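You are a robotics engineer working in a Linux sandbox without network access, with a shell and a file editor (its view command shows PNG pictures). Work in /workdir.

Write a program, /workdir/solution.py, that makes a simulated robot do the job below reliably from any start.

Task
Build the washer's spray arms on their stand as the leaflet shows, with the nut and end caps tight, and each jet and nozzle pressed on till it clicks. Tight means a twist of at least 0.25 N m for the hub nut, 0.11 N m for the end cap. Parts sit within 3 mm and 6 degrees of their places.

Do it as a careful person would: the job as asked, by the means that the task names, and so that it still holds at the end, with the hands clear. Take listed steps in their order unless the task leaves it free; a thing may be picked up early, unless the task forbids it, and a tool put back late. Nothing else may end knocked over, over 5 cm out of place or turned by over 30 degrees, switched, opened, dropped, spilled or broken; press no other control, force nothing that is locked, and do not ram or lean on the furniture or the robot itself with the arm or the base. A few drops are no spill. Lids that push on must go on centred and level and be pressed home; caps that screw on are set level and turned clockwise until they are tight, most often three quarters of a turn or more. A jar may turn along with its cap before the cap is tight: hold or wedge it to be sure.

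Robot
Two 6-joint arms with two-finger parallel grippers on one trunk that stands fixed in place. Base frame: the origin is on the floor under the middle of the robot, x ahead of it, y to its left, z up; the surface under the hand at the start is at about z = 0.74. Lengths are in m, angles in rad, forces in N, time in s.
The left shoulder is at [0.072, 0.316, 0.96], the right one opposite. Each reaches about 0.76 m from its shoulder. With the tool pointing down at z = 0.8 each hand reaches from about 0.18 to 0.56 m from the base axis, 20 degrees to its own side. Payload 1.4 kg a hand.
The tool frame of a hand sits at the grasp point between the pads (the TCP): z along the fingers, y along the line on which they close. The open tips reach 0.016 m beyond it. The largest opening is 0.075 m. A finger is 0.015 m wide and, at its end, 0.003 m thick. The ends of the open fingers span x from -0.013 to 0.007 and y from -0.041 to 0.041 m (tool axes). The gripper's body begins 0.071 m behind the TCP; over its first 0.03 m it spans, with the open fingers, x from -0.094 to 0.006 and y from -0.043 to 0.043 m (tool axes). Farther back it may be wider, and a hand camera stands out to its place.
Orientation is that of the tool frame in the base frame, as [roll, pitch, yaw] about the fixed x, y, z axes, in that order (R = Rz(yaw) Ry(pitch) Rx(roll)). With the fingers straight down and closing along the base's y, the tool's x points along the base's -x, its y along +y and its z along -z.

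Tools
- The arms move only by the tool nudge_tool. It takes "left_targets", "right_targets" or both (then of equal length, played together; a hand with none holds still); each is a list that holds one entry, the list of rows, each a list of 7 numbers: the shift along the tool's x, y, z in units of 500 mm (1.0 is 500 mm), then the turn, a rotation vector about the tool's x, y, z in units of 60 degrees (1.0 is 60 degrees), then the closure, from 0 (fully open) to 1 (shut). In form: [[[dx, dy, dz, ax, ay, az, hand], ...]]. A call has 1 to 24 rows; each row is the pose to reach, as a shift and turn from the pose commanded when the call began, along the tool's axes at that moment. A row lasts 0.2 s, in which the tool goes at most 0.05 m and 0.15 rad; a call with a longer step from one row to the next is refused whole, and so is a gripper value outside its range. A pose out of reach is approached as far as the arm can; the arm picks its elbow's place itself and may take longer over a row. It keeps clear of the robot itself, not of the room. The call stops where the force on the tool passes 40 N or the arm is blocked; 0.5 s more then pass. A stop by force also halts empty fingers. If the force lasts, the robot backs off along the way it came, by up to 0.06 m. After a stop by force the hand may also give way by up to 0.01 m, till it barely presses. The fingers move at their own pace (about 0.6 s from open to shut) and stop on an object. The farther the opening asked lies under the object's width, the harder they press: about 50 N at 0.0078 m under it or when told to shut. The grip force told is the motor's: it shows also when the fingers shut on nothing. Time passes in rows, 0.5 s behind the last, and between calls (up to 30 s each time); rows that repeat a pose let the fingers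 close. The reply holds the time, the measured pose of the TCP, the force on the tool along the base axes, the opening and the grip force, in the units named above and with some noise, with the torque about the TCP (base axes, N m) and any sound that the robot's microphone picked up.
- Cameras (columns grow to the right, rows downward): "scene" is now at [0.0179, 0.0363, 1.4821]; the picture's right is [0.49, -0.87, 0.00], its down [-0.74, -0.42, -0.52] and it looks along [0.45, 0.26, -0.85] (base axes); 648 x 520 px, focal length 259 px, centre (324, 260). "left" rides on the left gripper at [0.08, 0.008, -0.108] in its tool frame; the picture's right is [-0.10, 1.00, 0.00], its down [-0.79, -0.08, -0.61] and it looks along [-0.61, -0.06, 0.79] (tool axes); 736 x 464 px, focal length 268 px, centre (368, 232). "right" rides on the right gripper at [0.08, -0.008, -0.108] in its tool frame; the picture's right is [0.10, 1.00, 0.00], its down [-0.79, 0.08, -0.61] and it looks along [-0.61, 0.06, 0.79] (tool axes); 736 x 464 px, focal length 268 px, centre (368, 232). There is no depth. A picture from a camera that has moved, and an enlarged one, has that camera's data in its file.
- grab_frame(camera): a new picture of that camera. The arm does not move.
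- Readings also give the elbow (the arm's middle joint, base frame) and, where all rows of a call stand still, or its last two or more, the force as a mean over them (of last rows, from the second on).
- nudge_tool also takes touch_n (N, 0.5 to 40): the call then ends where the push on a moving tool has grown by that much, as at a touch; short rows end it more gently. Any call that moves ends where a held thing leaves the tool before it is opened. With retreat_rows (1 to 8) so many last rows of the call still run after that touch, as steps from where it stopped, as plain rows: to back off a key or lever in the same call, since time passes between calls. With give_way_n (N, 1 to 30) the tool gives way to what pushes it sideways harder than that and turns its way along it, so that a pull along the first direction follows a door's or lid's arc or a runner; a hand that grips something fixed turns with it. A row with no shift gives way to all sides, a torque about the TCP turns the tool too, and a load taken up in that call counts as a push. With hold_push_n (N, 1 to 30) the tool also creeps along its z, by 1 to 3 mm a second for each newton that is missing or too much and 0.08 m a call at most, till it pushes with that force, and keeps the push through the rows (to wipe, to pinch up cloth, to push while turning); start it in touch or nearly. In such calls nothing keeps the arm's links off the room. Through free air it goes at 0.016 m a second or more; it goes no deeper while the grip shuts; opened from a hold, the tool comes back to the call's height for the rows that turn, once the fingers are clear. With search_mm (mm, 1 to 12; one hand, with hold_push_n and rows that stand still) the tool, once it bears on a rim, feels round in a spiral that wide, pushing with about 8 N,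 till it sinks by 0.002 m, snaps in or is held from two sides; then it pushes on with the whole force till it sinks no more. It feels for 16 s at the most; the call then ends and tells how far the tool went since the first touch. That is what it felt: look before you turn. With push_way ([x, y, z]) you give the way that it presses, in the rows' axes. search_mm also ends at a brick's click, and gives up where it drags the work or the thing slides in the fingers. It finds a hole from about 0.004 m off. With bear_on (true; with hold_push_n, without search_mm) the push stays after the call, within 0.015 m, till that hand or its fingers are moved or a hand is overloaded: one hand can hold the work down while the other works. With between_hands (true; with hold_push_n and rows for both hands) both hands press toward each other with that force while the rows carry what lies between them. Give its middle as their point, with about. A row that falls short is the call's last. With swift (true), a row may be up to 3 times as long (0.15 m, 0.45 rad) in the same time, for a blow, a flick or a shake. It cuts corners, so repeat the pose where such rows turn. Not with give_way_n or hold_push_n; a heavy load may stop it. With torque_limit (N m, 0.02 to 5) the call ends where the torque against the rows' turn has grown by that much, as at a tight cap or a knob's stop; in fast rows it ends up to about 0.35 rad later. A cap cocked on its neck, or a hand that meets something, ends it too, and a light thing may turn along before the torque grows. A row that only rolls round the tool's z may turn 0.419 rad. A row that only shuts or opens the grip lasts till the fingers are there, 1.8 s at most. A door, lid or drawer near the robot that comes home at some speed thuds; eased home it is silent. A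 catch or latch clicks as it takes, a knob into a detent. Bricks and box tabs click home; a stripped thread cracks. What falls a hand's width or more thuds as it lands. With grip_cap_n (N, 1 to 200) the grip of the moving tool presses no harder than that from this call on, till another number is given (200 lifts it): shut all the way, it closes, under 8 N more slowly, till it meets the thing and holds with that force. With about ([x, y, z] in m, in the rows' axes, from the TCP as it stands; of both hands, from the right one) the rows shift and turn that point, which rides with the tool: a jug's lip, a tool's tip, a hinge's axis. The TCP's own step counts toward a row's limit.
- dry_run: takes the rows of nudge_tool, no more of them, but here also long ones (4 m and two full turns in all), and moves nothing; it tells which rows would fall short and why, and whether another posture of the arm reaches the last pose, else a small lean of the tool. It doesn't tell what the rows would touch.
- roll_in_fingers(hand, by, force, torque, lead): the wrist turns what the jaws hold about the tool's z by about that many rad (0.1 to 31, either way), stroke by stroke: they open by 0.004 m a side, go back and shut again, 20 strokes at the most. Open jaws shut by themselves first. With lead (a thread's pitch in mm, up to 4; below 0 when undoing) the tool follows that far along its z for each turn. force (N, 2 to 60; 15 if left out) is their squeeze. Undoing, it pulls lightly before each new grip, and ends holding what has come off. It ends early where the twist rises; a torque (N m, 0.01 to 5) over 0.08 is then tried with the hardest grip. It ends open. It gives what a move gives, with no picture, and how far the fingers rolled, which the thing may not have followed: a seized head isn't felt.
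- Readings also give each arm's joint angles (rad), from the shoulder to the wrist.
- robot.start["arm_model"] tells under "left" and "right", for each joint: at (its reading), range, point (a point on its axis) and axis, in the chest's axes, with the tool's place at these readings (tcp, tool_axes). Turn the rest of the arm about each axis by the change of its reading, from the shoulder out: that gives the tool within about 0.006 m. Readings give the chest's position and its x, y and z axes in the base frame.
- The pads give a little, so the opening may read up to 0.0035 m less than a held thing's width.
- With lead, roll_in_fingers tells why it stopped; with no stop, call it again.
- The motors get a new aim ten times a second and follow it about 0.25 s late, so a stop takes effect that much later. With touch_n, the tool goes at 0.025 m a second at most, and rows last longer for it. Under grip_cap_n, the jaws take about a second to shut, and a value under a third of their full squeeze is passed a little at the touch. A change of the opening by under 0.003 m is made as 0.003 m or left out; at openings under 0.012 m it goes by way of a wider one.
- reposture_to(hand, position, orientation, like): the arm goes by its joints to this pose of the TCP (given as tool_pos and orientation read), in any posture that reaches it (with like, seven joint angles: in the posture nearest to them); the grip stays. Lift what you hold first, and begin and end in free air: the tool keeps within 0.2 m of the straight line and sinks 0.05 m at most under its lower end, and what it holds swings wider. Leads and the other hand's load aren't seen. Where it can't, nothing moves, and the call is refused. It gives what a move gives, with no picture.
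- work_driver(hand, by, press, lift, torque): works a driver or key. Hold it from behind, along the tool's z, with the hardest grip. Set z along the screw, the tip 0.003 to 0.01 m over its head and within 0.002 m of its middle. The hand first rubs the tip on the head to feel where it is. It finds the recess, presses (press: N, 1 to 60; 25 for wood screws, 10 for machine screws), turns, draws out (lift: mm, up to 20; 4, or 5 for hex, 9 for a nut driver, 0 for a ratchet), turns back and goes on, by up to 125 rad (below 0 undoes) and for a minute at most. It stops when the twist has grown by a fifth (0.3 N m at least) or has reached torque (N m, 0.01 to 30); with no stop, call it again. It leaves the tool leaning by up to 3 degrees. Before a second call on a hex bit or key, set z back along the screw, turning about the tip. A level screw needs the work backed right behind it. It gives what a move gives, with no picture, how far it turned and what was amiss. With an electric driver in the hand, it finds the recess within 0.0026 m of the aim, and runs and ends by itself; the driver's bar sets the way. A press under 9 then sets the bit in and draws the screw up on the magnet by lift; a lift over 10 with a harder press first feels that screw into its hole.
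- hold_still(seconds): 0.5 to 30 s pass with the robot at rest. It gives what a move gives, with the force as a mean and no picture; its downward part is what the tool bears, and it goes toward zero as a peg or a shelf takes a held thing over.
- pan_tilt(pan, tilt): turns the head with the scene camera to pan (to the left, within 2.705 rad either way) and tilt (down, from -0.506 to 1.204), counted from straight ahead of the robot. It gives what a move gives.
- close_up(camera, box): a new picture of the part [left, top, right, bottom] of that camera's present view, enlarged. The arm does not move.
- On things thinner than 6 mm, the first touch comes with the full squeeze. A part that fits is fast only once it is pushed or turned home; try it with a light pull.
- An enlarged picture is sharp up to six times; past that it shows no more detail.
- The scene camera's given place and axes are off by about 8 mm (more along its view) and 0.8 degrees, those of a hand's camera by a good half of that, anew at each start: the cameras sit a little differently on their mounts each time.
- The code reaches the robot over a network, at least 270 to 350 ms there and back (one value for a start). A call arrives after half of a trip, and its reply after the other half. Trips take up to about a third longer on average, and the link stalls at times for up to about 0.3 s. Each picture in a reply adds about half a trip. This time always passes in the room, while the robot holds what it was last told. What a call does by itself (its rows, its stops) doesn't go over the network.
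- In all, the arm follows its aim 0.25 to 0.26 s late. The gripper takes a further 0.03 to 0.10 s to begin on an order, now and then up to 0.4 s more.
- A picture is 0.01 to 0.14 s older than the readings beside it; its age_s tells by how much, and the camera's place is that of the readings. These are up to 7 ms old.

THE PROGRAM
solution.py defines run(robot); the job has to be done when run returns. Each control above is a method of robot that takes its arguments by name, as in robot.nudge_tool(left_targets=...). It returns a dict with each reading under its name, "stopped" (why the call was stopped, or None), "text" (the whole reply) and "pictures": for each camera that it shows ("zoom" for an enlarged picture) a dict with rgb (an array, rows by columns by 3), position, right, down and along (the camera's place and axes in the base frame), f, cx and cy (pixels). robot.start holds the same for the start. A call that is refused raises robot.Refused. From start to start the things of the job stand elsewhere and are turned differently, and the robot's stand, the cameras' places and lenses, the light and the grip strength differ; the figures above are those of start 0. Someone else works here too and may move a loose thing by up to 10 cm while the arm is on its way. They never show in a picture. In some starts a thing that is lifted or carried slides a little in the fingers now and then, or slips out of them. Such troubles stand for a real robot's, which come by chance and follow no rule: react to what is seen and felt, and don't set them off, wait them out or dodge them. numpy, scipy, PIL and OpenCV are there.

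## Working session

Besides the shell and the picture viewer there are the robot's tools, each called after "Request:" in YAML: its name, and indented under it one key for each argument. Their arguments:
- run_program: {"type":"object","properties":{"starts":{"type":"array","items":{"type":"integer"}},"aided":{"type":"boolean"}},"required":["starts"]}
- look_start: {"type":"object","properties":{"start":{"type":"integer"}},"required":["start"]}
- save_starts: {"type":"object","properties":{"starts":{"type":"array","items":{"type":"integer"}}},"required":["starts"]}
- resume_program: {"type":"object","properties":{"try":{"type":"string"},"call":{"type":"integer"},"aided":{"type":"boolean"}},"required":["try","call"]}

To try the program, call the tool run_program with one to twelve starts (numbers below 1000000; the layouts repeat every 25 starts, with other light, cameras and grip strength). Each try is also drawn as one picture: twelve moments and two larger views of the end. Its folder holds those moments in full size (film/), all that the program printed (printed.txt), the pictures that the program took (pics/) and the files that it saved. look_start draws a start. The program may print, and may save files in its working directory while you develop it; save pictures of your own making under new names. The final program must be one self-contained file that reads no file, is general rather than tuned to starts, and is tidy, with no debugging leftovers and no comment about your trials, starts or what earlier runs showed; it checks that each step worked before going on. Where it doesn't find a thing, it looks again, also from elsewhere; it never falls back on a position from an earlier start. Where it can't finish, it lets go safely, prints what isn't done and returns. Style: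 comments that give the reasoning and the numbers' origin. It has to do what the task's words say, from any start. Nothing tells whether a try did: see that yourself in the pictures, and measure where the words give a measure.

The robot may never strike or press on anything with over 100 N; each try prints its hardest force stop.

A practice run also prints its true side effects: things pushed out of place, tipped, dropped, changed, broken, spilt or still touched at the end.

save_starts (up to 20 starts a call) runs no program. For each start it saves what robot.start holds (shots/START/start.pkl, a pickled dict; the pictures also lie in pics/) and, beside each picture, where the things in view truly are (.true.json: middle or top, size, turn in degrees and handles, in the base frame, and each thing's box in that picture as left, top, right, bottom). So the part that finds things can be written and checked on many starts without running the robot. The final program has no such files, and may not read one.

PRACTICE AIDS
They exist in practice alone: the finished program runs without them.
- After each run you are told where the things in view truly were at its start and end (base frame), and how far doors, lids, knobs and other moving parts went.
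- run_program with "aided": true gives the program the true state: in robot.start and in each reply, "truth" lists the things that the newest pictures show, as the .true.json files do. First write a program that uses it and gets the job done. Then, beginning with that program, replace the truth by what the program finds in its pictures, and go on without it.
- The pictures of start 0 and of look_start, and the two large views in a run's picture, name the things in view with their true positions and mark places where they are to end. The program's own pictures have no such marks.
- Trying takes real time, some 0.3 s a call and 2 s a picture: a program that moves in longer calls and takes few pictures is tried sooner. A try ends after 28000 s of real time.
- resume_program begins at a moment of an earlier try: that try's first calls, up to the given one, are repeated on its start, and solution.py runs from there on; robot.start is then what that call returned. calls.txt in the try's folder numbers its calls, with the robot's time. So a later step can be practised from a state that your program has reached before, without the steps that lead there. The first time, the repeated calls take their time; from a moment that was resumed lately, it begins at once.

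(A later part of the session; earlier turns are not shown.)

```bash
cd /workdir/src; ls -la; wc -l [a-p]_*.py; cat mk.sh; cat a_geo.py b_vis.py
```

```text
total 320
drwxr-xr-x 2 agent agent  4096 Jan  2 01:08 .
drwxr-xr-x 9 agent agent  4096 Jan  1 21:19 ..
-rw-r--r-- 1 agent agent  2668 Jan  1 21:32 a_geo.py
-rw-r--r-- 1 agent agent 13628 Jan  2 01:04 b_vis.py
-rwxr-xr-x 1 agent agent   133 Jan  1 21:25 build.sh
-rw-r--r-- 1 agent agent  5328 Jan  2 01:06 c_parts.py
-rw-r--r-- 1 agent agent 16722 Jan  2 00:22 d_arm.py
-rw-r--r-- 1 agent agent  1559 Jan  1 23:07 dbg.py
-rw-r--r-- 1 agent agent  9798 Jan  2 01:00 e_plan.py
-rw-r--r-- 1 agent agent  4434 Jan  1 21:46 f_cal.py
-rw-r--r-- 1 agent agent  1061 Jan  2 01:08 fake.py
-rw-r--r-- 1 agent agent  3652 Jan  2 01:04 g_find.py
-rw-r--r-- 1 agent agent 11443 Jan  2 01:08 h_bench.py
-rw-r--r-- 1 agent agent  3764 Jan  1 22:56 harness.py
-rw-r--r-- 1 agent agent  7134 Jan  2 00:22 i_hands.py
-rw-r--r-- 1 agent agent  7050 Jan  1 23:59 j_mount.py
-rw-r--r-- 1 agent agent  8381 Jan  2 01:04 k_survey.py
-rw-r--r-- 1 agent agent   715 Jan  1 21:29 lay.py
-rw-r--r-- 1 agent agent   465 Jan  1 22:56 m.py
-rwxr-xr-x 1 agent agent    67 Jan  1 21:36 mk.sh
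-rwxr-xr-x 1 agent agent   132 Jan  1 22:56 o.sh
-rw-r--r-- 1 agent agent   136 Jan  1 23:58 r1.py
-rw-r--r-- 1 agent agent   661 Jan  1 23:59 r2.py
-rw-r--r-- 1 agent agent  1691 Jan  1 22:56 replay.py
-rw-r--r-- 1 agent agent  3199 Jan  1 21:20 shp.py
-rw-r--r-- 1 agent agent  4383 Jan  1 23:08 shp2.py
-rw-r--r-- 1 agent agent   156 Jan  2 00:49 sv.py
-rw-r--r-- 1 agent agent   989 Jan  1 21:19 t1.py
-rw-r--r-- 1 agent agent   393 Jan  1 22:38 t10.py
-rw-r--r-- 1 agent agent   391 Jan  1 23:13 t11.py
-rw-r--r-- 1 agent agent   647 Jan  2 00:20 t12.py
-rw-r--r-- 1 agent agent  1477 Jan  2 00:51 t13.py
-rw-r--r-- 1 agent agent   874 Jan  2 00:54 t14.py
-rw-r--r-- 1 agent agent   493 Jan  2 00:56 t15.py
-rw-r--r-- 1 agent agent   848 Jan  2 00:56 t16.py
-rw-r--r-- 1 agent agent   459 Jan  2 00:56 t17.py
-rw-r--r-- 1 agent agent  1024 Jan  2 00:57 t18.py
-rw-r--r-- 1 agent agent   512 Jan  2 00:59 t19.py
-rw-r--r-- 1 agent agent   507 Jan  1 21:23 t2.py
-rw-r--r-- 1 agent agent  1554 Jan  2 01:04 t20.py
-rw-r--r-- 1 agent agent   991 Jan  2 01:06 t21.py
-rw-r--r-- 1 agent agent   725 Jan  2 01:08 t22.py
-rw-r--r-- 1 agent agent   583 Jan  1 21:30 t3.py
-rw-r--r-- 1 agent agent   535 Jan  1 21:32 t4.py
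-rw-r--r-- 1 agent agent   809 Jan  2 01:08 t5.py
-rw-r--r-- 1 agent agent   329 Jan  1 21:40 t6.py
-rw-r--r-- 1 agent agent  1018 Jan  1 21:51 t7.py
-rw-r--r-- 1 agent agent  1063 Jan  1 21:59 t8.py
-rw-r--r-- 1 agent agent   478 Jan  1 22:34 t9.py
-rw-r--r-- 1 agent agent   425 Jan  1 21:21 w.txt
-rw-r--r-- 1 agent agent  2156 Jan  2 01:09 w1.txt
-rw-r--r-- 1 agent agent  2213 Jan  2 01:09 w2.txt
-rw-r--r-- 1 agent agent  1300 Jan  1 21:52 x_truth.py
-rw-r--r-- 1 agent agent  3868 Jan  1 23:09 y_e10.py
-rw-r--r-- 1 agent agent  3470 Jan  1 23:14 y_e11.py
-rw-r--r-- 1 agent agent  3899 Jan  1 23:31 y_e12.py
-rw-r--r-- 1 agent agent  3903 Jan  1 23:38 y_e13.py
-rw-r--r-- 1 agent agent  3675 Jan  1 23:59 y_e14.py
-rw-r--r-- 1 agent agent  1683 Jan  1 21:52 y_e7.py
-rw-r--r-- 1 agent agent  1744 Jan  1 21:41 y_e8.py
-rw-r--r-- 1 agent agent  1450 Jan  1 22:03 y_e9.py
-rw-r--r-- 1 agent agent  1261 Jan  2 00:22 y_s1.py
   80 a_geo.py
  278 b_vis.py
   88 c_parts.py
  335 d_arm.py
  190 e_plan.py
   78 f_cal.py
   76 g_find.py
  217 h_bench.py
  151 i_hands.py
  123 j_mount.py
  154 k_survey.py
 1770 total
#!/bin/bash
cd /workdir/src; ./build.sh [a-p]_*.py harness.py "$@"
import itertools

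import cv2
import numpy as np
from scipy.spatial import ConvexHull
from scipy.spatial.transform import Rotation

MM, DEG = 1e-3, np.pi / 180
UP = np.array([0., 0., 1.])
TABLE = 0.74


class Trouble(Exception):
    """A step did not work out; the caller looks again and retries, or gives up."""


class OutOfReach(Trouble):
    """No hand can close on a part where it lies."""


# ---------------------------------------------------------------- geometry

def turn(axis, angle):
    """Rotation matrices about x, y or z (0, 1, 2); the angle may be an array."""
    i, j = (axis + 1) % 3, (axis + 2) % 3
    R = np.zeros(np.shape(angle) + (3, 3))
    R[..., axis, axis] = 1
    R[..., i, i] = R[..., j, j] = np.cos(angle)
    R[..., j, i] = np.sin(angle)
    R[..., i, j] = -np.sin(angle)
    return R


def rx(angle): return turn(0, angle)
def ry(angle): return turn(1, angle)
def rz(angle): return turn(2, angle)
def rotm(vector): return Rotation.from_rotvec(vector).as_matrix()
def rotvec(R): return Rotation.from_matrix(R).as_rotvec()
def norm(v): return np.linalg.norm(v, axis=-1)
def unit(v): return v / np.maximum(norm(v), 1e-12)[..., None]
def angle_between(a, b): return np.arccos(np.clip(np.sum(unit(a) * unit(b), -1), -1, 1))
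def heading_of(v): return np.arctan2(v[..., 1], v[..., 0])


def pose(R=np.eye(3), p=(0, 0, 0)):
    """4 x 4 poses from rotations and positions, which may be stacks."""
    T = np.zeros(np.broadcast_shapes(np.shape(R)[:-2], np.shape(p)[:-1]) + (4, 4))
    T[..., :3, :3], T[..., :3, 3], T[..., 3, 3] = R, p, 1
    return T


def inv(T):
    R = np.swapaxes(T[..., :3, :3], -1, -2)
    return pose(R, -(R @ T[..., :3, 3:])[..., 0])


def apply(T, X):
    """Points carried by one pose, or rows of points by a stack of poses."""
    origin = T[:3, 3] if T.ndim == 2 else T[..., None, :3, 3]
    return np.asarray(X) @ np.swapaxes(T[..., :3, :3], -1, -2) + origin


def shift(T, d): return pose(T[..., :3, :3], T[..., :3, 3] + d)
def moved(T, x): return pose(rotm(x[3:]) @ T[:3, :3], T[:3, 3] + x[:3])
def diff(T, T0): return np.r_[T[:3, 3] - T0[:3, 3], rotvec(T[:3, :3] @ T0[:3, :3].T)]
def blend(A, B, s): return moved(A, s * diff(B, A))


def steps(A, B, length, angle):
    """Poses from behind A up to B, in steps no longer than these."""
    d = diff(B, A)
    n = int(max(norm(d[:3]) / length, norm(d[3:]) / angle)) + 1
    return [moved(A, d * (i + 1) / n) for i in range(n)]


def stiffness(R, shifts, turns):
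    """Weight matrix of a pose that is known to these spreads along the axes R."""
    W = np.kron(np.eye(2), R)
    return W @ np.diag(np.r_[np.ones(3) * shifts, np.ones(3) * turns] ** -2.) @ W.T

from a_geo import *
# ---------------------------------------------------------------- shapes

CREASE, OUTLINE, HOLE = range(3)


class Solid:
    """A convex piece. Its edges show as the outline, and where it folds by more than `crease`."""

    def __init__(self, points, crease=0.5, weight=1.):
        hull = ConvexHull(points)
        self.points, self.weight = points[hull.vertices], weight
        self.planes = np.unique(hull.equations.round(6), axis=0)
        normals = hull.equations[:, :3]
        face, corner = np.divmod(np.arange(3 * len(normals)), 3)
        other = hull.neighbors.ravel()
        fold = angle_between(normals[face], normals[other])
        keep = (face < other) & (fold > 2e-3)
        face, corner = face[keep], corner[keep]
        self.a, self.b = (points[hull.simplices[face, (corner + k) % 3]] for k in (1, 2))
        self.n1, self.n2, self.sharp = normals[face], normals[other[keep]], fold[keep] > crease

    def edges(self, eye):
        """Both ends, the outward direction and the sort of each edge that faces the eye."""
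        f1, f2 = (np.sum((eye - self.a) * n, 1) > 0 for n in (self.n1, self.n2))
        k = (f1 != f2) | (f1 & f2 & self.sharp)
        return self.a[k], self.b[k], (self.n1 + self.n2)[k], np.where(f1 != f2, OUTLINE, CREASE)[k]

    def hides(self, X, eye):
        """Which lines of sight pass through the piece (shrunk by 0.2 mm, to spare its own skin)."""
        near = X @ self.planes[:, :3].T + self.planes[:, 3] + 0.2 * MM
        far = self.planes[:, :3] @ eye + self.planes[:, 3] + 0.2 * MM
        t = near / np.where(np.abs(near - far) < 1e-12, 1e-12, near - far)
        enter = np.where(near > 0, np.where(far > 0, 2, t), 0).max(1)
        leave = np.where((far > 0) & (near <= 0), t, 1).min(1)
        return enter < leave


class Rim:
    """A level loop on a face that looks up (facing 1), down (-1) or outward (0): the rim of a
    hole, or a groove. A blind hole is darker than the face."""

    def __init__(self, points, facing=1, weight=2., blind=True):
        self.points, self.weight, self.sort = points, weight, HOLE if blind else CREASE
        self.normals = facing * UP if facing else unit(points - points.mean(0))

    def edges(self, eye):
        a, b = self.points, np.roll(self.points, -1, 0)
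        k = np.sum(unit(eye - a) * self.normals, 1) > 0.15
        return a[k], b[k], (a.mean(0) - (a + b) / 2)[k], np.full(k.sum(), self.sort)

    def hides(self, X, eye):
        return np.zeros(len(X), bool)


# The builders take millimetres.
def circle(r, z, x=0., n=32):
    a = np.arange(n) * 2 * np.pi / n
    return np.c_[x + r * np.cos(a), r * np.sin(a), np.full(n, z)] * MM


def oblong(a, b, z, r=0.):
    """A rectangle of half sides a and b, its corners rounded by r."""
    t = np.linspace(0, np.pi / 2, 6 if r else 1)
    return np.vstack([np.c_[sx * (a - r) + r * np.cos(t + k * np.pi / 2),
                            sy * (b - r) + r * np.sin(t + k * np.pi / 2), np.full(len(t), z)]
                      for k, (sx, sy) in enumerate(((1, 1), (-1, 1), (-1, -1), (1, -1)))]) * MM


def lathe(*profile, x=0., n=32, **looks):
    return Solid(np.vstack([circle(r, z, x, n) for r, z in profile]), **looks)


def stack(*layers, **looks):
    return Solid(np.vstack(layers), **looks)


# ---------------------------------------------------------------- pictures

def camera_pose(picture):
    axes = np.c_[picture['right'], picture['down'], picture['along']]
    return pose(rotm(rotvec(axes)), picture['position'])


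class View:
    """A picture with its camera's pose, and the shapes known to stand in the way."""

    def __init__(self, image, f, centre, T, hiders=(), valid=None):
        self.image, self.f, self.centre, self.T = image, f, np.asarray(centre), T
        self.hiders, self.size = list(hiders), np.array(image.shape[1::-1])
        self.valid = np.ones(image.shape[:2], np.uint8) if valid is None else valid

    @classmethod
    def of(cls, picture, T, hiders=()):
        image = cv2.GaussianBlur(np.asarray(picture['rgb'], np.float32), (0, 0), 0.7)
        return cls(image, picture['f'], (picture['cx'] - 0.5, picture['cy'] - 0.5), T, hiders)

    @property
    def eye(self):
        return self.T[:3, 3]

    def project(self, X):
        c = apply(inv(self.T), X)
        return c[..., :2] / np.maximum(c[..., 2:], 1e-3) * self.f + self.centre

    def ray(self, uv):
        uv = (np.asarray(uv, float) - self.centre) / self.f
        return np.concatenate([uv, np.ones_like(uv[..., :1])], -1) @ self.T[:3, :3].T

    def on_level(self, uv, z):
        d = self.ray(uv)
        return self.eye + d * (z - self.eye[2]) / d[..., 2:]

    def shows(self, uv):
        inside = np.all((uv > 2) & (uv < self.size - 3), -1)
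        u, v = np.moveaxis(np.clip(uv, 0, self.size - 1).astype(int), -1, 0)
        return inside & (self.valid[v, u] > 0)

    def patch(self, X, half, grain, along=None):
        """What a camera at the same place would show round X, with `grain` metres a pixel: aimed
        at X, or along a given way. Straight down gives a plan, in which sizes are true."""
        along = unit(X - self.eye) if along is None else along
        down = unit(np.cross(along, self.T[:3, 0]))
        R = np.c_[np.cross(down, along), down, along]
        at, n = (X - self.eye) @ R / grain, 2 * int(half / grain) + 1
        lens = lambda f, c: np.array([[f, 0, c[0]], [0, f, c[1]], [0, 0, 1]])
        H = lens(self.f, self.centre) @ self.T[:3, :3].T @ R @ np.linalg.inv(lens(at[2], n // 2 - at))
        depth = max((X - self.eye) @ self.T[:3, 2], 0.05)
        smooth = cv2.GaussianBlur(self.image, (0, 0), 0.55 * self.f * grain / depth)
        flags = cv2.INTER_LINEAR | cv2.WARP_INVERSE_MAP
        image = cv2.warpPerspective(smooth, H, (n, n), flags=flags, borderMode=cv2.BORDER_REPLICATE)
        valid = cv2.erode(cv2.warpPerspective(self.valid, H, (n, n), flags=flags), np.ones((5, 5)))
        view = View(image, at[2], n // 2 - at[:2], pose(R, self.eye), (), valid)
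        for shape, T in self.hiders:
            corners = [view.project(apply(T, piece.points)) for piece in shape]
            pieces = [piece for piece, uv in zip(shape, corners) if uv.max(0).min() > 0 and uv.min(0).max() < n]
            view.hiders += [(pieces, T)] if pieces else []
        return view

    def behind(self, hiders):
        return View(self.image, self.f, self.centre, self.T, hiders, self.valid)


def sample(image, uv):
    m = uv.astype(np.float32).reshape(-1, uv.shape[-2], 2)
    out = cv2.remap(image, m[..., 0], m[..., 1], cv2.INTER_LINEAR, borderMode=cv2.BORDER_REPLICATE)
    return out.reshape(uv.shape[:-1] + image.shape[2:])


def visible_edges(shape, T, view, count):
    """Points spread over the edges that the view should show: on the shape, in the picture,
    the outward normal there, and the sort of edge."""
    eye = apply(inv(T), view.eye)
    edges = [piece.edges(eye) for piece in shape]
    owner = np.repeat(np.arange(len(shape)), [len(e[0]) for e in edges])
    a, b, out, sort = (np.concatenate(column) for column in zip(*edges))
    if not len(a):
        return a, a[:, :2], a[:, :2], sort
    seen = norm(np.cross(b - a, unit(a - eye))) / norm(a - eye)
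    length = np.r_[0, np.cumsum(seen * np.array([piece.weight for piece in shape])[owner])]
    at = (np.arange(count) + 0.5) / count * length[-1]
    k = np.searchsorted(length, at) - 1
    X = a[k] + (b - a)[k] * ((at - length[k]) / np.diff(length)[k])[:, None]
    W = apply(T, X)
    uv = view.project(W)
    along, outward = (view.project(apply(T, X + 1e-4 * unit(d[k]))) - uv for d in (b - a, out))
    normal = unit(along[:, ::-1] * [1, -1])
    normal[np.sum(normal * outward, 1) < 0] *= -1
    ok = view.shows(uv) & ((W - view.eye) @ view.T[:3, 2] > 0.02)
    for i, piece in enumerate(shape):
        test = ok & (owner[k] != i)
        ok[test] = ~piece.hides(X[test], eye)
    for other, place in view.hiders:
        there, from_there = apply(inv(place), W), apply(inv(place), view.eye)
        for piece in other:
            ok[ok] = ~piece.hides(there[ok], from_there)
    return X[ok], uv[ok], normal[ok], sort[k][ok]


def gradient(image):
    return [cv2.Sobel(image, cv2.CV_32F, *d, scale=1 / 8) for d in ((1, 0), (0, 1))]


class Search:
    """Slides a shape's edges over a patch and rates how well their directions agree with the
    picture's, from 0 for chance to 1. Contrast counts only up to a few grey levels a pixel,
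    so dim edges weigh as much as highlights. `tint` mixes the colours so that the part is
    brighter than its ground; then its outline has a known sign, as the rim of a hole has.
    The rating falls if less than the share `least` of the edges is in view."""

    def __init__(self, patch, tint=None, floor=1.5, least=0.125):
        self.patch, self.tinted, self.least = patch, tint is not None, least
        gx, gy = gradient(patch.image)
        power = (gx * gx + gy * gy).mean(2) + floor ** 2
        fields = [((gx * gx - gy * gy).mean(2) / power, 2 * (gx * gy).mean(2) / power)]
        for mix in (tint if self.tinted else (0, 0, 0), (1 / 3,) * 3):
            x, y = gx @ np.float32(mix), gy @ np.float32(mix)
            size = -np.sqrt(x * x + y * y + floor ** 2)
            fields.append((x / size, y / size))
        self.fields = [np.dstack(f) * patch.valid[..., None] for f in fields]

    def map(self, shape, T, reach, count=160):
        """The rating for each shift by up to `reach` pixels."""
        _, uv, normal, sort = visible_edges(shape, T, self.patch, count)
        if not self.tinted:
            sort = np.where(sort == OUTLINE, CREASE, sort)
        doubled = np.c_[normal[:, 0] ** 2 - normal[:, 1] ** 2, 2 * normal.prod(1)]
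        weights = np.where(sort[:, None] == CREASE, doubled, normal).astype(np.float32)
        fields = [np.pad(f, ((reach,) * 2, (reach,) * 2, (0, 0))) for f in self.fields]
        n = 2 * reach + 1
        total = np.zeros((n, n), np.float32)
        for (u, v), w, s in zip(np.rint(uv).astype(int), weights, sort):
            total += fields[s][v:v + n, u:u + n] @ w
        return total / max(len(uv), count * self.least)

    def best(self, shape, T, reach, count=160):
        """The best rating within `reach` metres across the line of sight, and its pose."""
        view = self.patch
        grain = (T[:3, 3] - view.eye) @ view.T[:3, 2] / view.f
        pixels = int(reach / grain)
        rating = self.map(shape, T, pixels, count)
        v, u = np.unravel_index(rating.argmax(), rating.shape)
        return rating.max(), shift(T, view.T[:3, :2] @ [u - pixels, v - pixels] * grain)


def nearest_edges(view, uv, normal, sort, reach, tint):
    """The sharpest edge within `reach` pixels across each point, nearer ones preferred;
    and its strength in grey levels a pixel."""
    step = max(0.5, reach / 16)
    d = np.arange(-reach - 2 * step, reach + 2.01 * step, step)
    line = uv[:, None] + d[:, None] * normal[:, None]
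    aside = max(1, step) * normal[:, None, ::-1] * [-1, 1]
    profile = sum(sample(view.image, line + k * aside) for k in (-1, 0, 1)) / 3
    drop = (profile[:, :-2] - profile[:, 2:]) / 2 / min(step, 1.5)
    slope = norm(drop) / np.sqrt(3)
    slope[sort == HOLE] = np.maximum(drop[sort == HOLE].mean(2), 0)
    if tint is not None:
        slope[sort == OUTLINE] = np.maximum(drop[sort == OUTLINE] @ tint, 0)
    d, mid = d[2:-2], slope[:, 1:-1]
    peak = (mid >= slope[:, :-2]) & (mid > slope[:, 2:])
    k = np.where(peak, np.sqrt(mid) * np.exp(-0.7 * (d / reach) ** 2), 0).argmax(1)
    rows = np.arange(len(k))
    left, top, right = (slope[rows, k + i] for i in range(3))
    fine = np.clip(0.5 * (left - right) / np.minimum(left - 2 * top + right, -1e-6), -0.5, 0.5)
    return uv + (d[k] + step * fine)[:, None] * normal, np.where(peak[rows, k], top, 0)


def refine(views, shape, T, expected, prior, reaches, tint=None, count=300):
    """Pulls the pose on to the pictures' edges, with an ever shorter reach (Gauss-Newton,
    with outliers weighed down). Gives the pose, the share of edge points met, and the
    pose's weight matrix."""
    H, share = prior, 0.
    for reach in reaches:
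        found = []
        for view in views:
            X, uv, normal, sort = visible_edges(shape, T, view, count)
            if len(X) >= 8:
                pixels = max(2., reach * view.f / norm(apply(T, X.mean(0)) - view.eye))
                at, slope = nearest_edges(view, uv, normal, sort, pixels, tint)
                found.append((view, X, at, normal, np.clip(slope - 0.5, 0, 1), pixels))
        for tolerance in (0.6, 0.4, 0.25, 0.18) if found else ():
            H, pull, met = prior.copy(), -prior @ diff(T, expected), []
            for view, X, at, normal, trust, pixels in found:
                W = apply(T, X)
                miss = np.sum((at - view.project(W)) * normal, 1)
                c = apply(inv(view.T), W)
                g = np.c_[normal, -np.sum(normal * c[:, :2], 1) / c[:, 2]] * view.f / c[:, 2:]
                g = g @ view.T[:3, :3].T
                J = np.c_[g, np.cross(W - T[:3, 3], g)]
                scale = max(0.5, pixels * tolerance)
                # Neighbouring points err alike, so a picture counts as 40 points at most.
                w = trust / (1 + (miss / scale) ** 2) ** 2 / scale ** 2 * min(1, 40 / len(miss))
                H += J.T @ (J * w[:, None])
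                pull += J.T @ (miss * w)
                met.append((np.abs(miss) < max(1., 0.3 * pixels)) & (trust > 0.3))
            T, share = moved(T, np.linalg.solve(H, pull)), np.concatenate(met).mean()
    return T, share, H
```

```bash
cd /workdir/src; cat c_parts.py d_arm.py
```

```text
from b_vis import *
# ---------------------------------------------------------------- the kit
# Sizes are in mm, as measured in close-ups. A part's origin is the middle of its underside,
# z is its axis, and x runs along an arm or along the stand's plate.

class Kind:
    def __init__(self, name, shape, width, height, bite, tint=None, length=None, kg=0.):
        self.name, self.shape, self.tint, self.kg = name, shape, tint, kg
        self.width, self.height = width * MM, height * MM     # where the fingers take it
        self.bite = bite * MM                                 # fingertips above its underside
        self.round = length is None
        self.radius = (width if self.round else length) / 2 * MM
        self.most_tilt = np.pi if self.round else 35 * DEG     # past that the camera meets an arm's end
        self.reversible = name in ('bearing ring', 'spacer', 'thrust washer')
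        self.convincing = 0.62 if self.round else 0.4
        self.edge_count = 240 if self.round else 800
        self.points = np.vstack([piece.points for piece in shape])
        along = np.linspace(-1, 1, 15) * self.radius
        self.skin = self.points[::3] if self.round else np.array(
            [(x, y * self.width / 2, z * self.height) for x in along for y in (-1, 1) for z in (0, 1)])
        self.feet = self.points if self.round else np.vstack([self.points, np.outer(np.linspace(-1, 1, 41), [self.radius, 0, 0])])


def blade(root, root_width, tip, tip_width, corner, height, side):
    """One wing of a spray arm: tapered, with round corners, its edges filleted by 3 mm."""
    a, layers = np.linspace(0, np.pi / 2, 5), []
    for z, inset in ((0, 3), (0.9, 0.9), (3, 0), (height - 3, 0), (height - 0.9, 0.9), (height, 3)):
        r, w = corner - inset, root_width / 2 - inset
        half = np.vstack([np.c_[tip - corner + r * np.cos(a), tip_width / 2 - corner + r * np.sin(a), np.full(len(a), z)],
                          [root, w, z]])
        layers += [half, half * [1, -1, 1]]
    return Solid(np.vstack(layers) * [side, 1, 1] * MM, crease=2, weight=0.4)


def spout(x, r, bore, foot, top):
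    """A nipple or a threaded neck on an arm, chamfered by 1 mm."""
    return [lathe((r, foot), (r, top - 1.05), (r - 1.05, top), x=x, n=20), Rim(circle(bore, top, x, 20), weight=3)]


def plug(r):
    """A jet or a nozzle: a chamfered top with a small bore, a groove, and the socket underneath."""
    return [lathe((r, 0), (r, 14.6), (r - 2, 18), crease=0.7), Rim(circle(1.75, 18, n=16)),
            Rim(circle(r, 9), 0, 1, False), Rim(circle(r - 2.9 if r > 9 else r - 2.3, 0), -1, 1)]


def hoop(r, bore, height):
    return [lathe((r, 0), (r, height)), Rim(circle(bore, height), 1, 1, False), Rim(circle(bore, 0), -1, 1, False)]


JET_X, NECK_X, NOZZLE_X = (-97.9, -51.8, 51.8, 97.9), (-152, 152), (-119.1, -62.6, 62.6, 119.1)
BLUE, RED, GREEN, GOLD, DARK = (-.6, 0, .6), (.6, -.3, -.3), (-.6, .9, -.3), (.4, .2, -.6), (-1 / 3,) * 3

STAND = Kind('stand', [
    stack(oblong(100, 70, 3.5, 15), oblong(100, 70, 13.2, 15), oblong(99, 69, 14.2, 14), crease=2),
    lathe((25.2, 14.2), (25.2, 39.4)),
    stack(oblong(14, 9, 40), oblong(14, 9, 97.3), oblong(11.6, 6.6, 101.4), crease=1.2),
    lathe((4.9, 101.4), (4.9, 121), (3.6, 123), n=20, crease=2)], 18, 101, 44, length=245)
RING = Kind('bearing ring', hoop(26, 18, 8.6), 52, 8.6, 1.)
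SPACER = Kind('spacer', hoop(23, 18, 19), 46, 19, 4., GREEN)
WASHER = Kind('thrust washer', hoop(18, 5.7, 4), 36, 4, -1.5, GOLD)
NUT = Kind('hub nut', [lathe((19, 6), (19, 18.7), (17.8, 20)), lathe((10, 0), (10, 6)),
                       Rim(circle(5.3, 20), 1, 3, False), Rim(circle(5.3, 0), -1, 3, False)], 38, 20, 5.)
CAP = Kind('end cap', [lathe((14.1, 0), (14.1, 15.7), (12.8, 18.6), crease=0.8),
                       Rim(circle(10.5, 0), -1, weight=1)], 28, 18.6, 4.)
JET = Kind('jet', plug(9.5), 19, 18, 3.5, BLUE)
NOZZLE = Kind('nozzle', plug(7.6), 15.2, 18, 3.5, RED)
WASH_ARM = Kind('wash arm', sum(
    [spout(x, 5.05, 2.4, 20, 27.8) for x in JET_X] + [spout(x, 9.1, 6, 20, 29.9) for x in NECK_X],
    [stack(oblong(24, 24, 0), oblong(24, 24, 20)), Rim(oblong(14.5, 9.6, 20), blind=False),
     blade(24, 38, 170, 31, 13, 20, 1), blade(24, 38, 170, 31, 13, 20, -1)]), 48, 20, 4., length=340, kg=0.3)
RINSE_ARM = Kind('rinse arm', sum(
    [spout(x, 4.1, 1.9, 14, 21.9) for x in NOZZLE_X],
    [stack(oblong(22, 22, 0), oblong(22, 22, 14)), Rim(oblong(9.6, 14.6, 14), blind=False),
     blade(22, 24.2, 135, 19.7, 7, 14, 1), blade(22, 24.2, 135, 19.7, 7, 14, -1)]), 44, 14, 2.5, length=270, kg=0.15)


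def block(x, y, a, b, top, corner=0):
    return Solid(np.vstack([oblong(a, b, z, corner) for z in (0, top)]) + [x * MM, y * MM, 0], crease=2)


# The parts lie on and round two boards, left and right of the stand; x points toward the leaflet.
BOARD = [block(0, 0, 175, 110, 8, 12)]
BOARD_Y = (0.305, -0.305)
RESTS = ([block(x, -75, 4, 25, 18) for x in (-110, 110)],
         [block(x, 75, 4, 25, 18) for x in (-85, 85)] + [block(-40, -55, 9, 9, 18, 8)])
PEGS = ([block(x, -10, 4, 4, 13) for x in (-135, -75, -15, 45)] + [block(x, 55, 7, 7, 12, 6) for x in (-135, -70)],
        [block(x, 15, 3, 3, 13) for x in (-135, -75, -15, 45)] + [block(-40, -55, 4, 4, 24)])
LEAFLET = [block(270, 0, 75, 213, 310)]     # stands behind the gap between the boards
from c_parts import *
# ---------------------------------------------------------------- the arms
# Link lengths and ranges are those of robot.start["arm_model"]. Angles are kept in one
# convention for both arms: yaw, shoulder, elbow, wrist pitch, wrist yaw, roll.

SIDES = {'left': 1, 'right': -1}
UPPER_ARM, FOREARM, KINK = 0.264, np.hypot(0.245, 0.06), np.arctan2(0.06, 0.245)
LOWEST = np.array([-2.583, -1.536, 0.035, -1.536, -1.536, -2.059])
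HIGHEST = np.array([3.019, 2.059, 3.054, 1.536, 1.536, 2.059])


def shoulder(side):
    return np.array([0.06, 0.3 * side, 0.96])


def forward(side, q):
    """The tool's pose by the drawing, with a point on each joint's axis and these axes."""
    R, p, points, axes = np.eye(3), shoulder(side), [], []
    for link, axis, angle in (((0, 0, 0), 2, q[0]), ((0.02, 0, 0), 1, q[1]),
                              ((0, 0, UPPER_ARM), 1, q[2] - np.pi / 2), ((0.245, 0, 0.06), 1, q[3]),
                              ((0.074, 0, 0), 2, -q[4]), ((0, 0, 0), 0, q[5])):
        p = p + R @ link
        points.append(p)
        axes.append(R[:, axis])
        R = R @ turn(axis, angle)
    axes[4] = -axes[4]
    return pose(R @ ry(np.pi / 2), p + R @ [0.1663, 0, -0.044]), np.array(points), np.array(axes)


def inverse(side, T):
    """Joint angles for a pose or a stack of poses; NaN where the arm is too short."""
    R = T[..., :3, :3]
    wrist = T[..., :3, 3] - 0.1663 * R[..., 2] - 0.044 * R[..., 0] - shoulder(side)
    yaw = heading_of(wrist)
    M = rz(-yaw) @ R @ ry(-np.pi / 2)
    swing, pitch = -np.arcsin(np.clip(M[..., 1, 0], -1, 1)), np.arctan2(-M[..., 2, 0], M[..., 0, 0])
    N = rz(swing) @ ry(-pitch) @ M
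    r, z = norm(wrist[..., :2]) - 0.02 - 0.074 * np.cos(pitch), wrist[..., 2] + 0.074 * np.sin(pitch)
    cos = (r * r + z * z - UPPER_ARM ** 2 - FOREARM ** 2) / (2 * UPPER_ARM * FOREARM)
    bend = np.where(np.abs(cos) <= 1, np.arccos(np.clip(cos, -1, 1)), np.nan)
    lean = np.arctan2(r, z) - np.arctan2(FOREARM * np.sin(bend), UPPER_ARM + FOREARM * np.cos(bend))
    return np.stack([yaw, lean, bend + KINK, pitch - lean - bend - KINK + np.pi / 2, swing,
                     np.arctan2(N[..., 2, 1], N[..., 1, 1])], -1)


def leeway(side, q):
    """The angle left to the nearest stop, or to a straight elbow."""
    u = q * [-side, 1, 1, 1, 1, 1]
    left = np.minimum(np.minimum(u - LOWEST, HIGHEST - u).min(-1), q[..., 2] - KINK)
    return np.nan_to_num(left, nan=-1.)


def jacobian(side, q, point):
    _, points, axes = forward(side, q)
    return np.vstack([np.cross(axes, point - points).T, axes.T])


def weight_torques(side, q):
    """Rough torques of the links' own weight; the joints sag and rub in proportion."""
    T, P, axes = forward(side, q)
    torque = np.zeros(6)
    for middle, kg, n in (((P[1] + P[2]) / 2, 1.5, 2), ((P[2] + P[3]) / 2, 1., 3), (P[4], 0.6, 4),
                          (apply(T, [-0.04, 0, -0.1]), 0.8, 6)):
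        torque[:n] += np.sum(axes[:n] * np.cross(middle - P[:n], -9.81 * kg * UP), 1)
    return torque


def pointing(heading, tilt=0.):
    """The tool's axes with the fingers `tilt` out from straight down toward `heading`.
    They close across the heading, and the camera is on the side they come from."""
    return rz(heading) @ ry(-np.asarray(tilt)) @ np.diag([-1., 1, -1])


# A finger from its tip to its root: z, its span in x, its thickness (mm, tool axes).
FINGER = ((16, -7, 7, 3), (-20, -40, 7.5, 9), (-62, -100, 8, 22))
TIP = np.array([0, 0, 0.016])
OPEN = 0.075


def finger_shapes(width, margin=1.5):
    return [Solid(np.array([[x, side * (width / MM / 2 + y), z + margin] for z, back, front, thick in FINGER
                            for x in (back - margin, front + margin) for y in (-margin / 3, thick + margin)]) * MM)
            for side in (1, -1)]


class Arm:
    """One arm. `q` holds the motors' readings, `T` the tool's true pose as calibrated."""

    # What parts the readings from the truth, and the spread expected of each: joint offsets,
    # the camera's mount, the arm's mount, sag per N m, and backlash.
    OFFSET, MOUNT, BASE, SAG, BACKLASH = (slice(6 * i, 6 * i + 6) for i in range(5))
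    SPREAD = np.r_[[.035] * 6, .005, .004, .006, [.006] * 3, [.01] * 3, .012, .012, 1e-4,
                   1e-5, .001, .001, [.005] * 3, [.001] * 6]
    USUAL = np.r_[np.zeros(24), np.array([.14, 0, 0, .08, .15, .1]) * DEG]
    # A moving joint trails its command by about this much, because of its friction, and
    # comes to rest at random within about SCATTER of that.
    TRAIL = np.array([.45, .7, 1.05, 1.35, .95, .7]) * DEG
    TRAIL_PER_NM = np.array([0, .09, 0, 0, 0, 0]) * DEG
    STIFFNESS = np.array([80, 80, 80, 20, 10, 10])      # N m a rad, from force and lag under load
    SCATTER = np.array([.12, .35, .3, .4, .2, .2]) * DEG

    def __init__(self, robot, hand):
        self.robot, self.hand, self.side = robot, hand, SIDES[hand]
        self.errors, self.sightings = self.USUAL.copy(), []
        self.friction = np.array([[1, 1.12, 1.15, 1, 1, 1], [1, 0.87, 0.82, 1, 1, 1]])     # backward, forward
        self.q, self.play = inverse(self.side, self.reading(robot.start)), np.zeros(6)
        self.mount = inv(self.reading(robot.start)) @ camera_pose(robot.start['pictures'][hand])
        self.whole = robot.start['pictures'][hand]
        self.closure, self.held, self.parked = 0., None, False
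        self.take(robot.start)
        self.restate()

    def reading(self, reply):
        R = Rotation.from_euler('xyz', reply[self.hand + '_orientation']).as_matrix()
        return pose(R, reply[self.hand + '_tool_pos'])

    def note_pose(self, T):
        q = inverse(self.side, T)
        if not np.isnan(q).any():
            # Each gear lies on the side of its backlash that it was last driven to.
            self.q, self.play = q, np.clip(self.play + (q - self.q) / (0.15 * DEG), -1, 1)

    def take(self, reply):
        self.reply, self.width = reply, reply[self.hand + '_grip_width']
        self.note_pose(self.reading(reply))
        return reply

    def call(self, name, **arguments):
        return self.take(getattr(self.robot, name)(**arguments))

    # -- readings and truth

    def twist(self, q, play):
        e = self.errors
        return e[self.OFFSET] + e[self.SAG] * weight_torques(self.side, q) - e[self.BACKLASH] * play

    @property
    def base(self):
        centre = pose(p=shoulder(self.side))
        return moved(centre, self.errors[self.BASE]) @ inv(centre)

    @property
    def lens(self):
        return moved(self.mount, self.errors[self.MOUNT])

    def true_pose(self, q, play):
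        return self.base @ forward(self.side, q + self.twist(q, play))[0]

    @property
    def T(self):
        return self.true_pose(self.q, self.play)

    def levers(self, point):
        """The Jacobian at a point that is given in the tool's axes."""
        q = self.q + self.twist(self.q, self.play)
        return jacobian(self.side, q, apply(forward(self.side, q)[0], point))

    def roughly(self, T):
        """Motor angles for a stack of true poses, leaving out sag and backlash."""
        return inverse(self.side, inv(self.base) @ T) - self.errors[self.OFFSET]

    def angles(self, T):
        q = self.roughly(T)
        if leeway(self.side, q) < 0.02:
            raise Trouble('out of reach')
        play = np.clip(self.play + (q - self.q) / (0.3 * DEG), -1, 1)
        return q + self.errors[self.OFFSET] - self.twist(q, play)

    # -- moving

    def restate(self, q=None):
        """Rows count from the last command, which no reply tells; this sets it anew."""
        self.aim = self.q if q is None else q
        self.command = forward(self.side, self.aim)[0]
        self.call('reposture_to', hand=self.hand, position=self.command[:3, 3].tolist(),
                  orientation=Rotation.from_matrix(self.command[:3, :3]).as_euler('xyz').tolist(),
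                  like=list(self.reply[self.hand + '_joint angles']))

    def relax(self):
        """Takes back a command that lies beyond what the hand touches."""
        here = forward(self.side, self.q)[0]
        self.rows(steps(self.command, here, 0.015, 0.1) + [here])

    def rows(self, poses, **options):
        """Plays commanded poses. Gives whether they all ran."""
        for i in range(0, len(poses), 24):
            offsets = [diff(inv(self.command) @ P, np.eye(4)) for P in poses[i:i + 24]]
            table = [[*(d[:3] / 0.5).tolist(), *(d[3:] / (60 * DEG)).tolist(), self.closure] for d in offsets]
            reply = self.call('nudge_tool', **{self.hand + '_targets': [table]}, **options)
            self.command = poses[i:i + 24][-1]
            self.aim = inverse(self.side, self.command)
            if reply['stopped'] or 'out of reach' in reply['text']:
                self.restate()
                return False
        return True

    def trail(self, q, way):
        friction = np.where(way > 0, self.friction[1], self.friction[0])
        return friction * (self.TRAIL + self.TRAIL_PER_NM * np.abs(weight_torques(self.side, q)))

    def droop(self, q):
        """How much the joints give under the held part's weight."""
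        if self.held is None or not self.held.kind.kg:
            return 0
        return jacobian(self.side, q, forward(self.side, q)[0][:3, 3])[2] * 9.81 * self.held.kind.kg / self.STIFFNESS

    def follow(self, path, rest=2, **stop):
        """Leads the motors through these angles. Each command runs ahead of a moving joint by
        as much as friction holds it back; on a short way, by as much as it does already."""
        start, lag = self.q, self.aim - self.q - self.droop(self.q)
        at, lead, poses = start, lag, [self.command]
        for q in path:
            moves, way = np.abs(q - at) > 0.12 * DEG, np.sign(q - at)
            trail = self.trail(q, way)
            taut = (np.abs(q - start) < 3.5 * DEG) & (way * lag > 0.7 * trail)
            lead, at = np.where(moves, np.where(taut, lag, way * trail), lead), np.where(moves, q, at)
            aim = at + lead + self.droop(q)
            aim[2] = max(aim[2], KINK + 2 * DEG)
            poses += steps(poses[-1], forward(self.side, aim)[0], 0.049, 0.147)
        if not self.rows(poses[1:] + poses[-1:] * rest, **stop):
            if stop:
                return False
            raise Trouble('the %s arm was stopped on its way' % self.hand)
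        TRAILS.append((self.side, start, at, lead, self.q, len(poses), path[-3:], self.held and self.held.kind.name))  #DBG
        # Friction differs from arm to arm; each long move tells a little more of it.
        felt = np.clip(np.sign(lead) * (at + lead - self.q) / self.trail(at, lead), 0.5, 1.5)
        self.friction *= np.where((np.abs(at - start) > 3 * DEG) & [lead < 0, lead > 0], felt, 1) ** 0.08
        return True

    def strain(self, goal):
        """A short move under load: the command stays as far ahead as the load has made it."""
        command = forward(self.side, self.angles(goal) + self.aim - self.q)[0]
        if not self.rows(steps(self.command, command, 0.012, 0.06) + [command]):
            raise Trouble('the %s arm was stopped under its load' % self.hand)

    def sweep(self, start, end):
        """Angles evenly from start to end, as far apart as one row can go."""
        for n in itertools.count(1):
            path = np.linspace(start, end, n + 1)
            P = np.array([forward(self.side, q)[0] for q in path])
            E = inv(P[:-1]) @ P[1:]
            if norm(E[:, :3, 3]).max() < 0.046 and norm(rotvec(E[:, :3, :3])).max() < 0.138:
                return list(path[1:])

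    def line(self, *goals, step=0.015, rest=2):
        """Straight from pose to pose."""
        poses = [self.T]
        for goal in goals:
            poses += steps(poses[-1], goal, step, 5 * step)
        self.follow([self.angles(P) for P in poses[1:]], rest)

    def dip(self, goal, point, tries=2):
        """Takes a point of the tool to its height in `goal` by the shoulder alone: however that
        joint sticks and slips, the point keeps to one arc. Gives how much too high it ends."""
        for _ in range(tries):
            high = (apply(self.T, point) - apply(goal, point))[2]
            if abs(high) < 1.2 * MM:
                break
            change = np.eye(6)[1] * high / -self.levers(point)[2, 1]
            self.follow(self.q + change * np.linspace(0, 1, 2 + int(abs(high) / 0.003))[1:, None])
            say('      dip', round(high / MM, 1), '->', mmdeg(apply(self.T, point) - apply(goal, point)), self.reply[self.hand + '_force'])  #DBG
        return (apply(self.T, point) - apply(goal, point))[2]

    def settle(self, goal, point, within, free_spin=False, tries=4):
        """Brings a point of the tool on to the arc along which `dip` takes it to its place in
        `goal`. A joint that starts to move jumps and stops a little at random, so only the
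        fewest and finest that will do are used. A lean of 1 degree counts like 0.35 mm; a round
        part may spin almost freely. Gives how far off it ends."""
        weight = np.r_[1, 1, 0, np.array([0.35, 0.35, 0.15 if free_spin else 0.6]) * MM / DEG]
        for left in range(tries, -1, -1):
            T, J = self.T, self.levers(point)
            along_arc = weight[:, None] * (np.eye(6) - np.outer(J[:, 1] / J[2, 1], np.eye(6)[2]))
            miss = along_arc @ np.r_[apply(goal, point) - apply(T, point), diff(goal, T)[3:] * (1, 1, not free_spin)]
            J, best, change = along_arc @ J, 0.8 * norm(miss) ** 2, None
            for used in map(np.array, itertools.product((False, True), repeat=6)):
                if used.any() and not used[1]:
                    d = np.zeros(6)
                    d[used] = np.linalg.lstsq(J[:, used], miss, rcond=0.01)[0]
                    d = np.sign(d) * np.maximum(np.abs(d), 1.1 * self.SCATTER)
                    cost = norm(J @ d - miss) ** 2 + np.sum((J * (self.SCATTER + 0.05 * np.abs(d)))[:, used] ** 2)
                    if cost < best:
                        best, change = cost, d
            if norm(miss) < within or change is None or not left:
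                say('      settled', mmdeg(miss / np.where(weight, weight, 1)), 'high', mmdeg(apply(T, point) - apply(goal, point))[2])  #DBG
                return norm(miss[:2])
            slack = self.errors[self.BACKLASH] * (np.sign(change) - self.play) * (change != 0)
            self.follow([self.q + change + slack])
            say('      settle', mmdeg(miss / np.where(weight, weight, 1)), (change / DEG).round(2))  #DBG

    def poise(self, goal, point, within, free_spin=False):
        """Settles a few millimetres over the goal, ready to dip."""
        if not 0.0025 < (apply(self.T, point) - apply(goal, point))[2] < 0.009:
            self.dip(shift(goal, 0.005 * UP), point, 1)
        return self.settle(goal, point, within, free_spin)

    def bear(self, newtons, point):
        """Presses straight down at this point. The joints are springs, so each is commanded ahead
        by its share of the force's torque, and by its friction."""
        torque = -newtons * self.levers(point)[2]
        ahead = torque / self.STIFFNESS
        rub = np.sign(ahead) * np.minimum(2 * np.abs(ahead), self.trail(self.q, ahead))
        command = forward(self.side, self.q + ahead + rub)[0]
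        return self.rows(steps(self.command, command, 0.008, 0.05) + [command] * 2)

    def jaws(self, width, **options):
        self.closure = float(np.clip(1 - width / OPEN, 0, 1))
        self.rows([self.command], **options)

    # -- seeing

    def look(self, X=None, span=None, hiders=()):
        """A picture, enlarged so that it is `span` high at the point X."""
        box = None
        if X is not None:
            c = apply(inv(self.T @ self.lens), X)
            f, centre = self.whole['f'], (self.whole['cx'], self.whole['cy'])
            box = zoom_box(self.whole, c[:2] / c[2] * f + centre, span / c[2] * f)
        picture = snapshot(self.robot, self.hand, box)
        self.note_pose(camera_pose(picture) @ inv(self.mount))
        return View.of(picture, self.T @ self.lens, [(finger_shapes(self.width), self.T), *hiders])


def zoom_box(whole, middle, height):
    """A box of the whole picture's proportions; enlarging past six times brings nothing."""
    size = np.array(np.shape(whole['rgb'])[1::-1])
    half = size / 2 * np.clip(height / size[1], 1 / 5.8, 1)
    middle = np.clip(middle, half, size - half)
    return [int(round(b)) for b in (*(middle - half), *(middle + half))]


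def snapshot(robot, camera, box=None):
    if box is None:
        return robot.grab_frame(camera=camera)['pictures'][camera]
    return robot.close_up(camera=camera, box=box)['pictures']['zoom']
```

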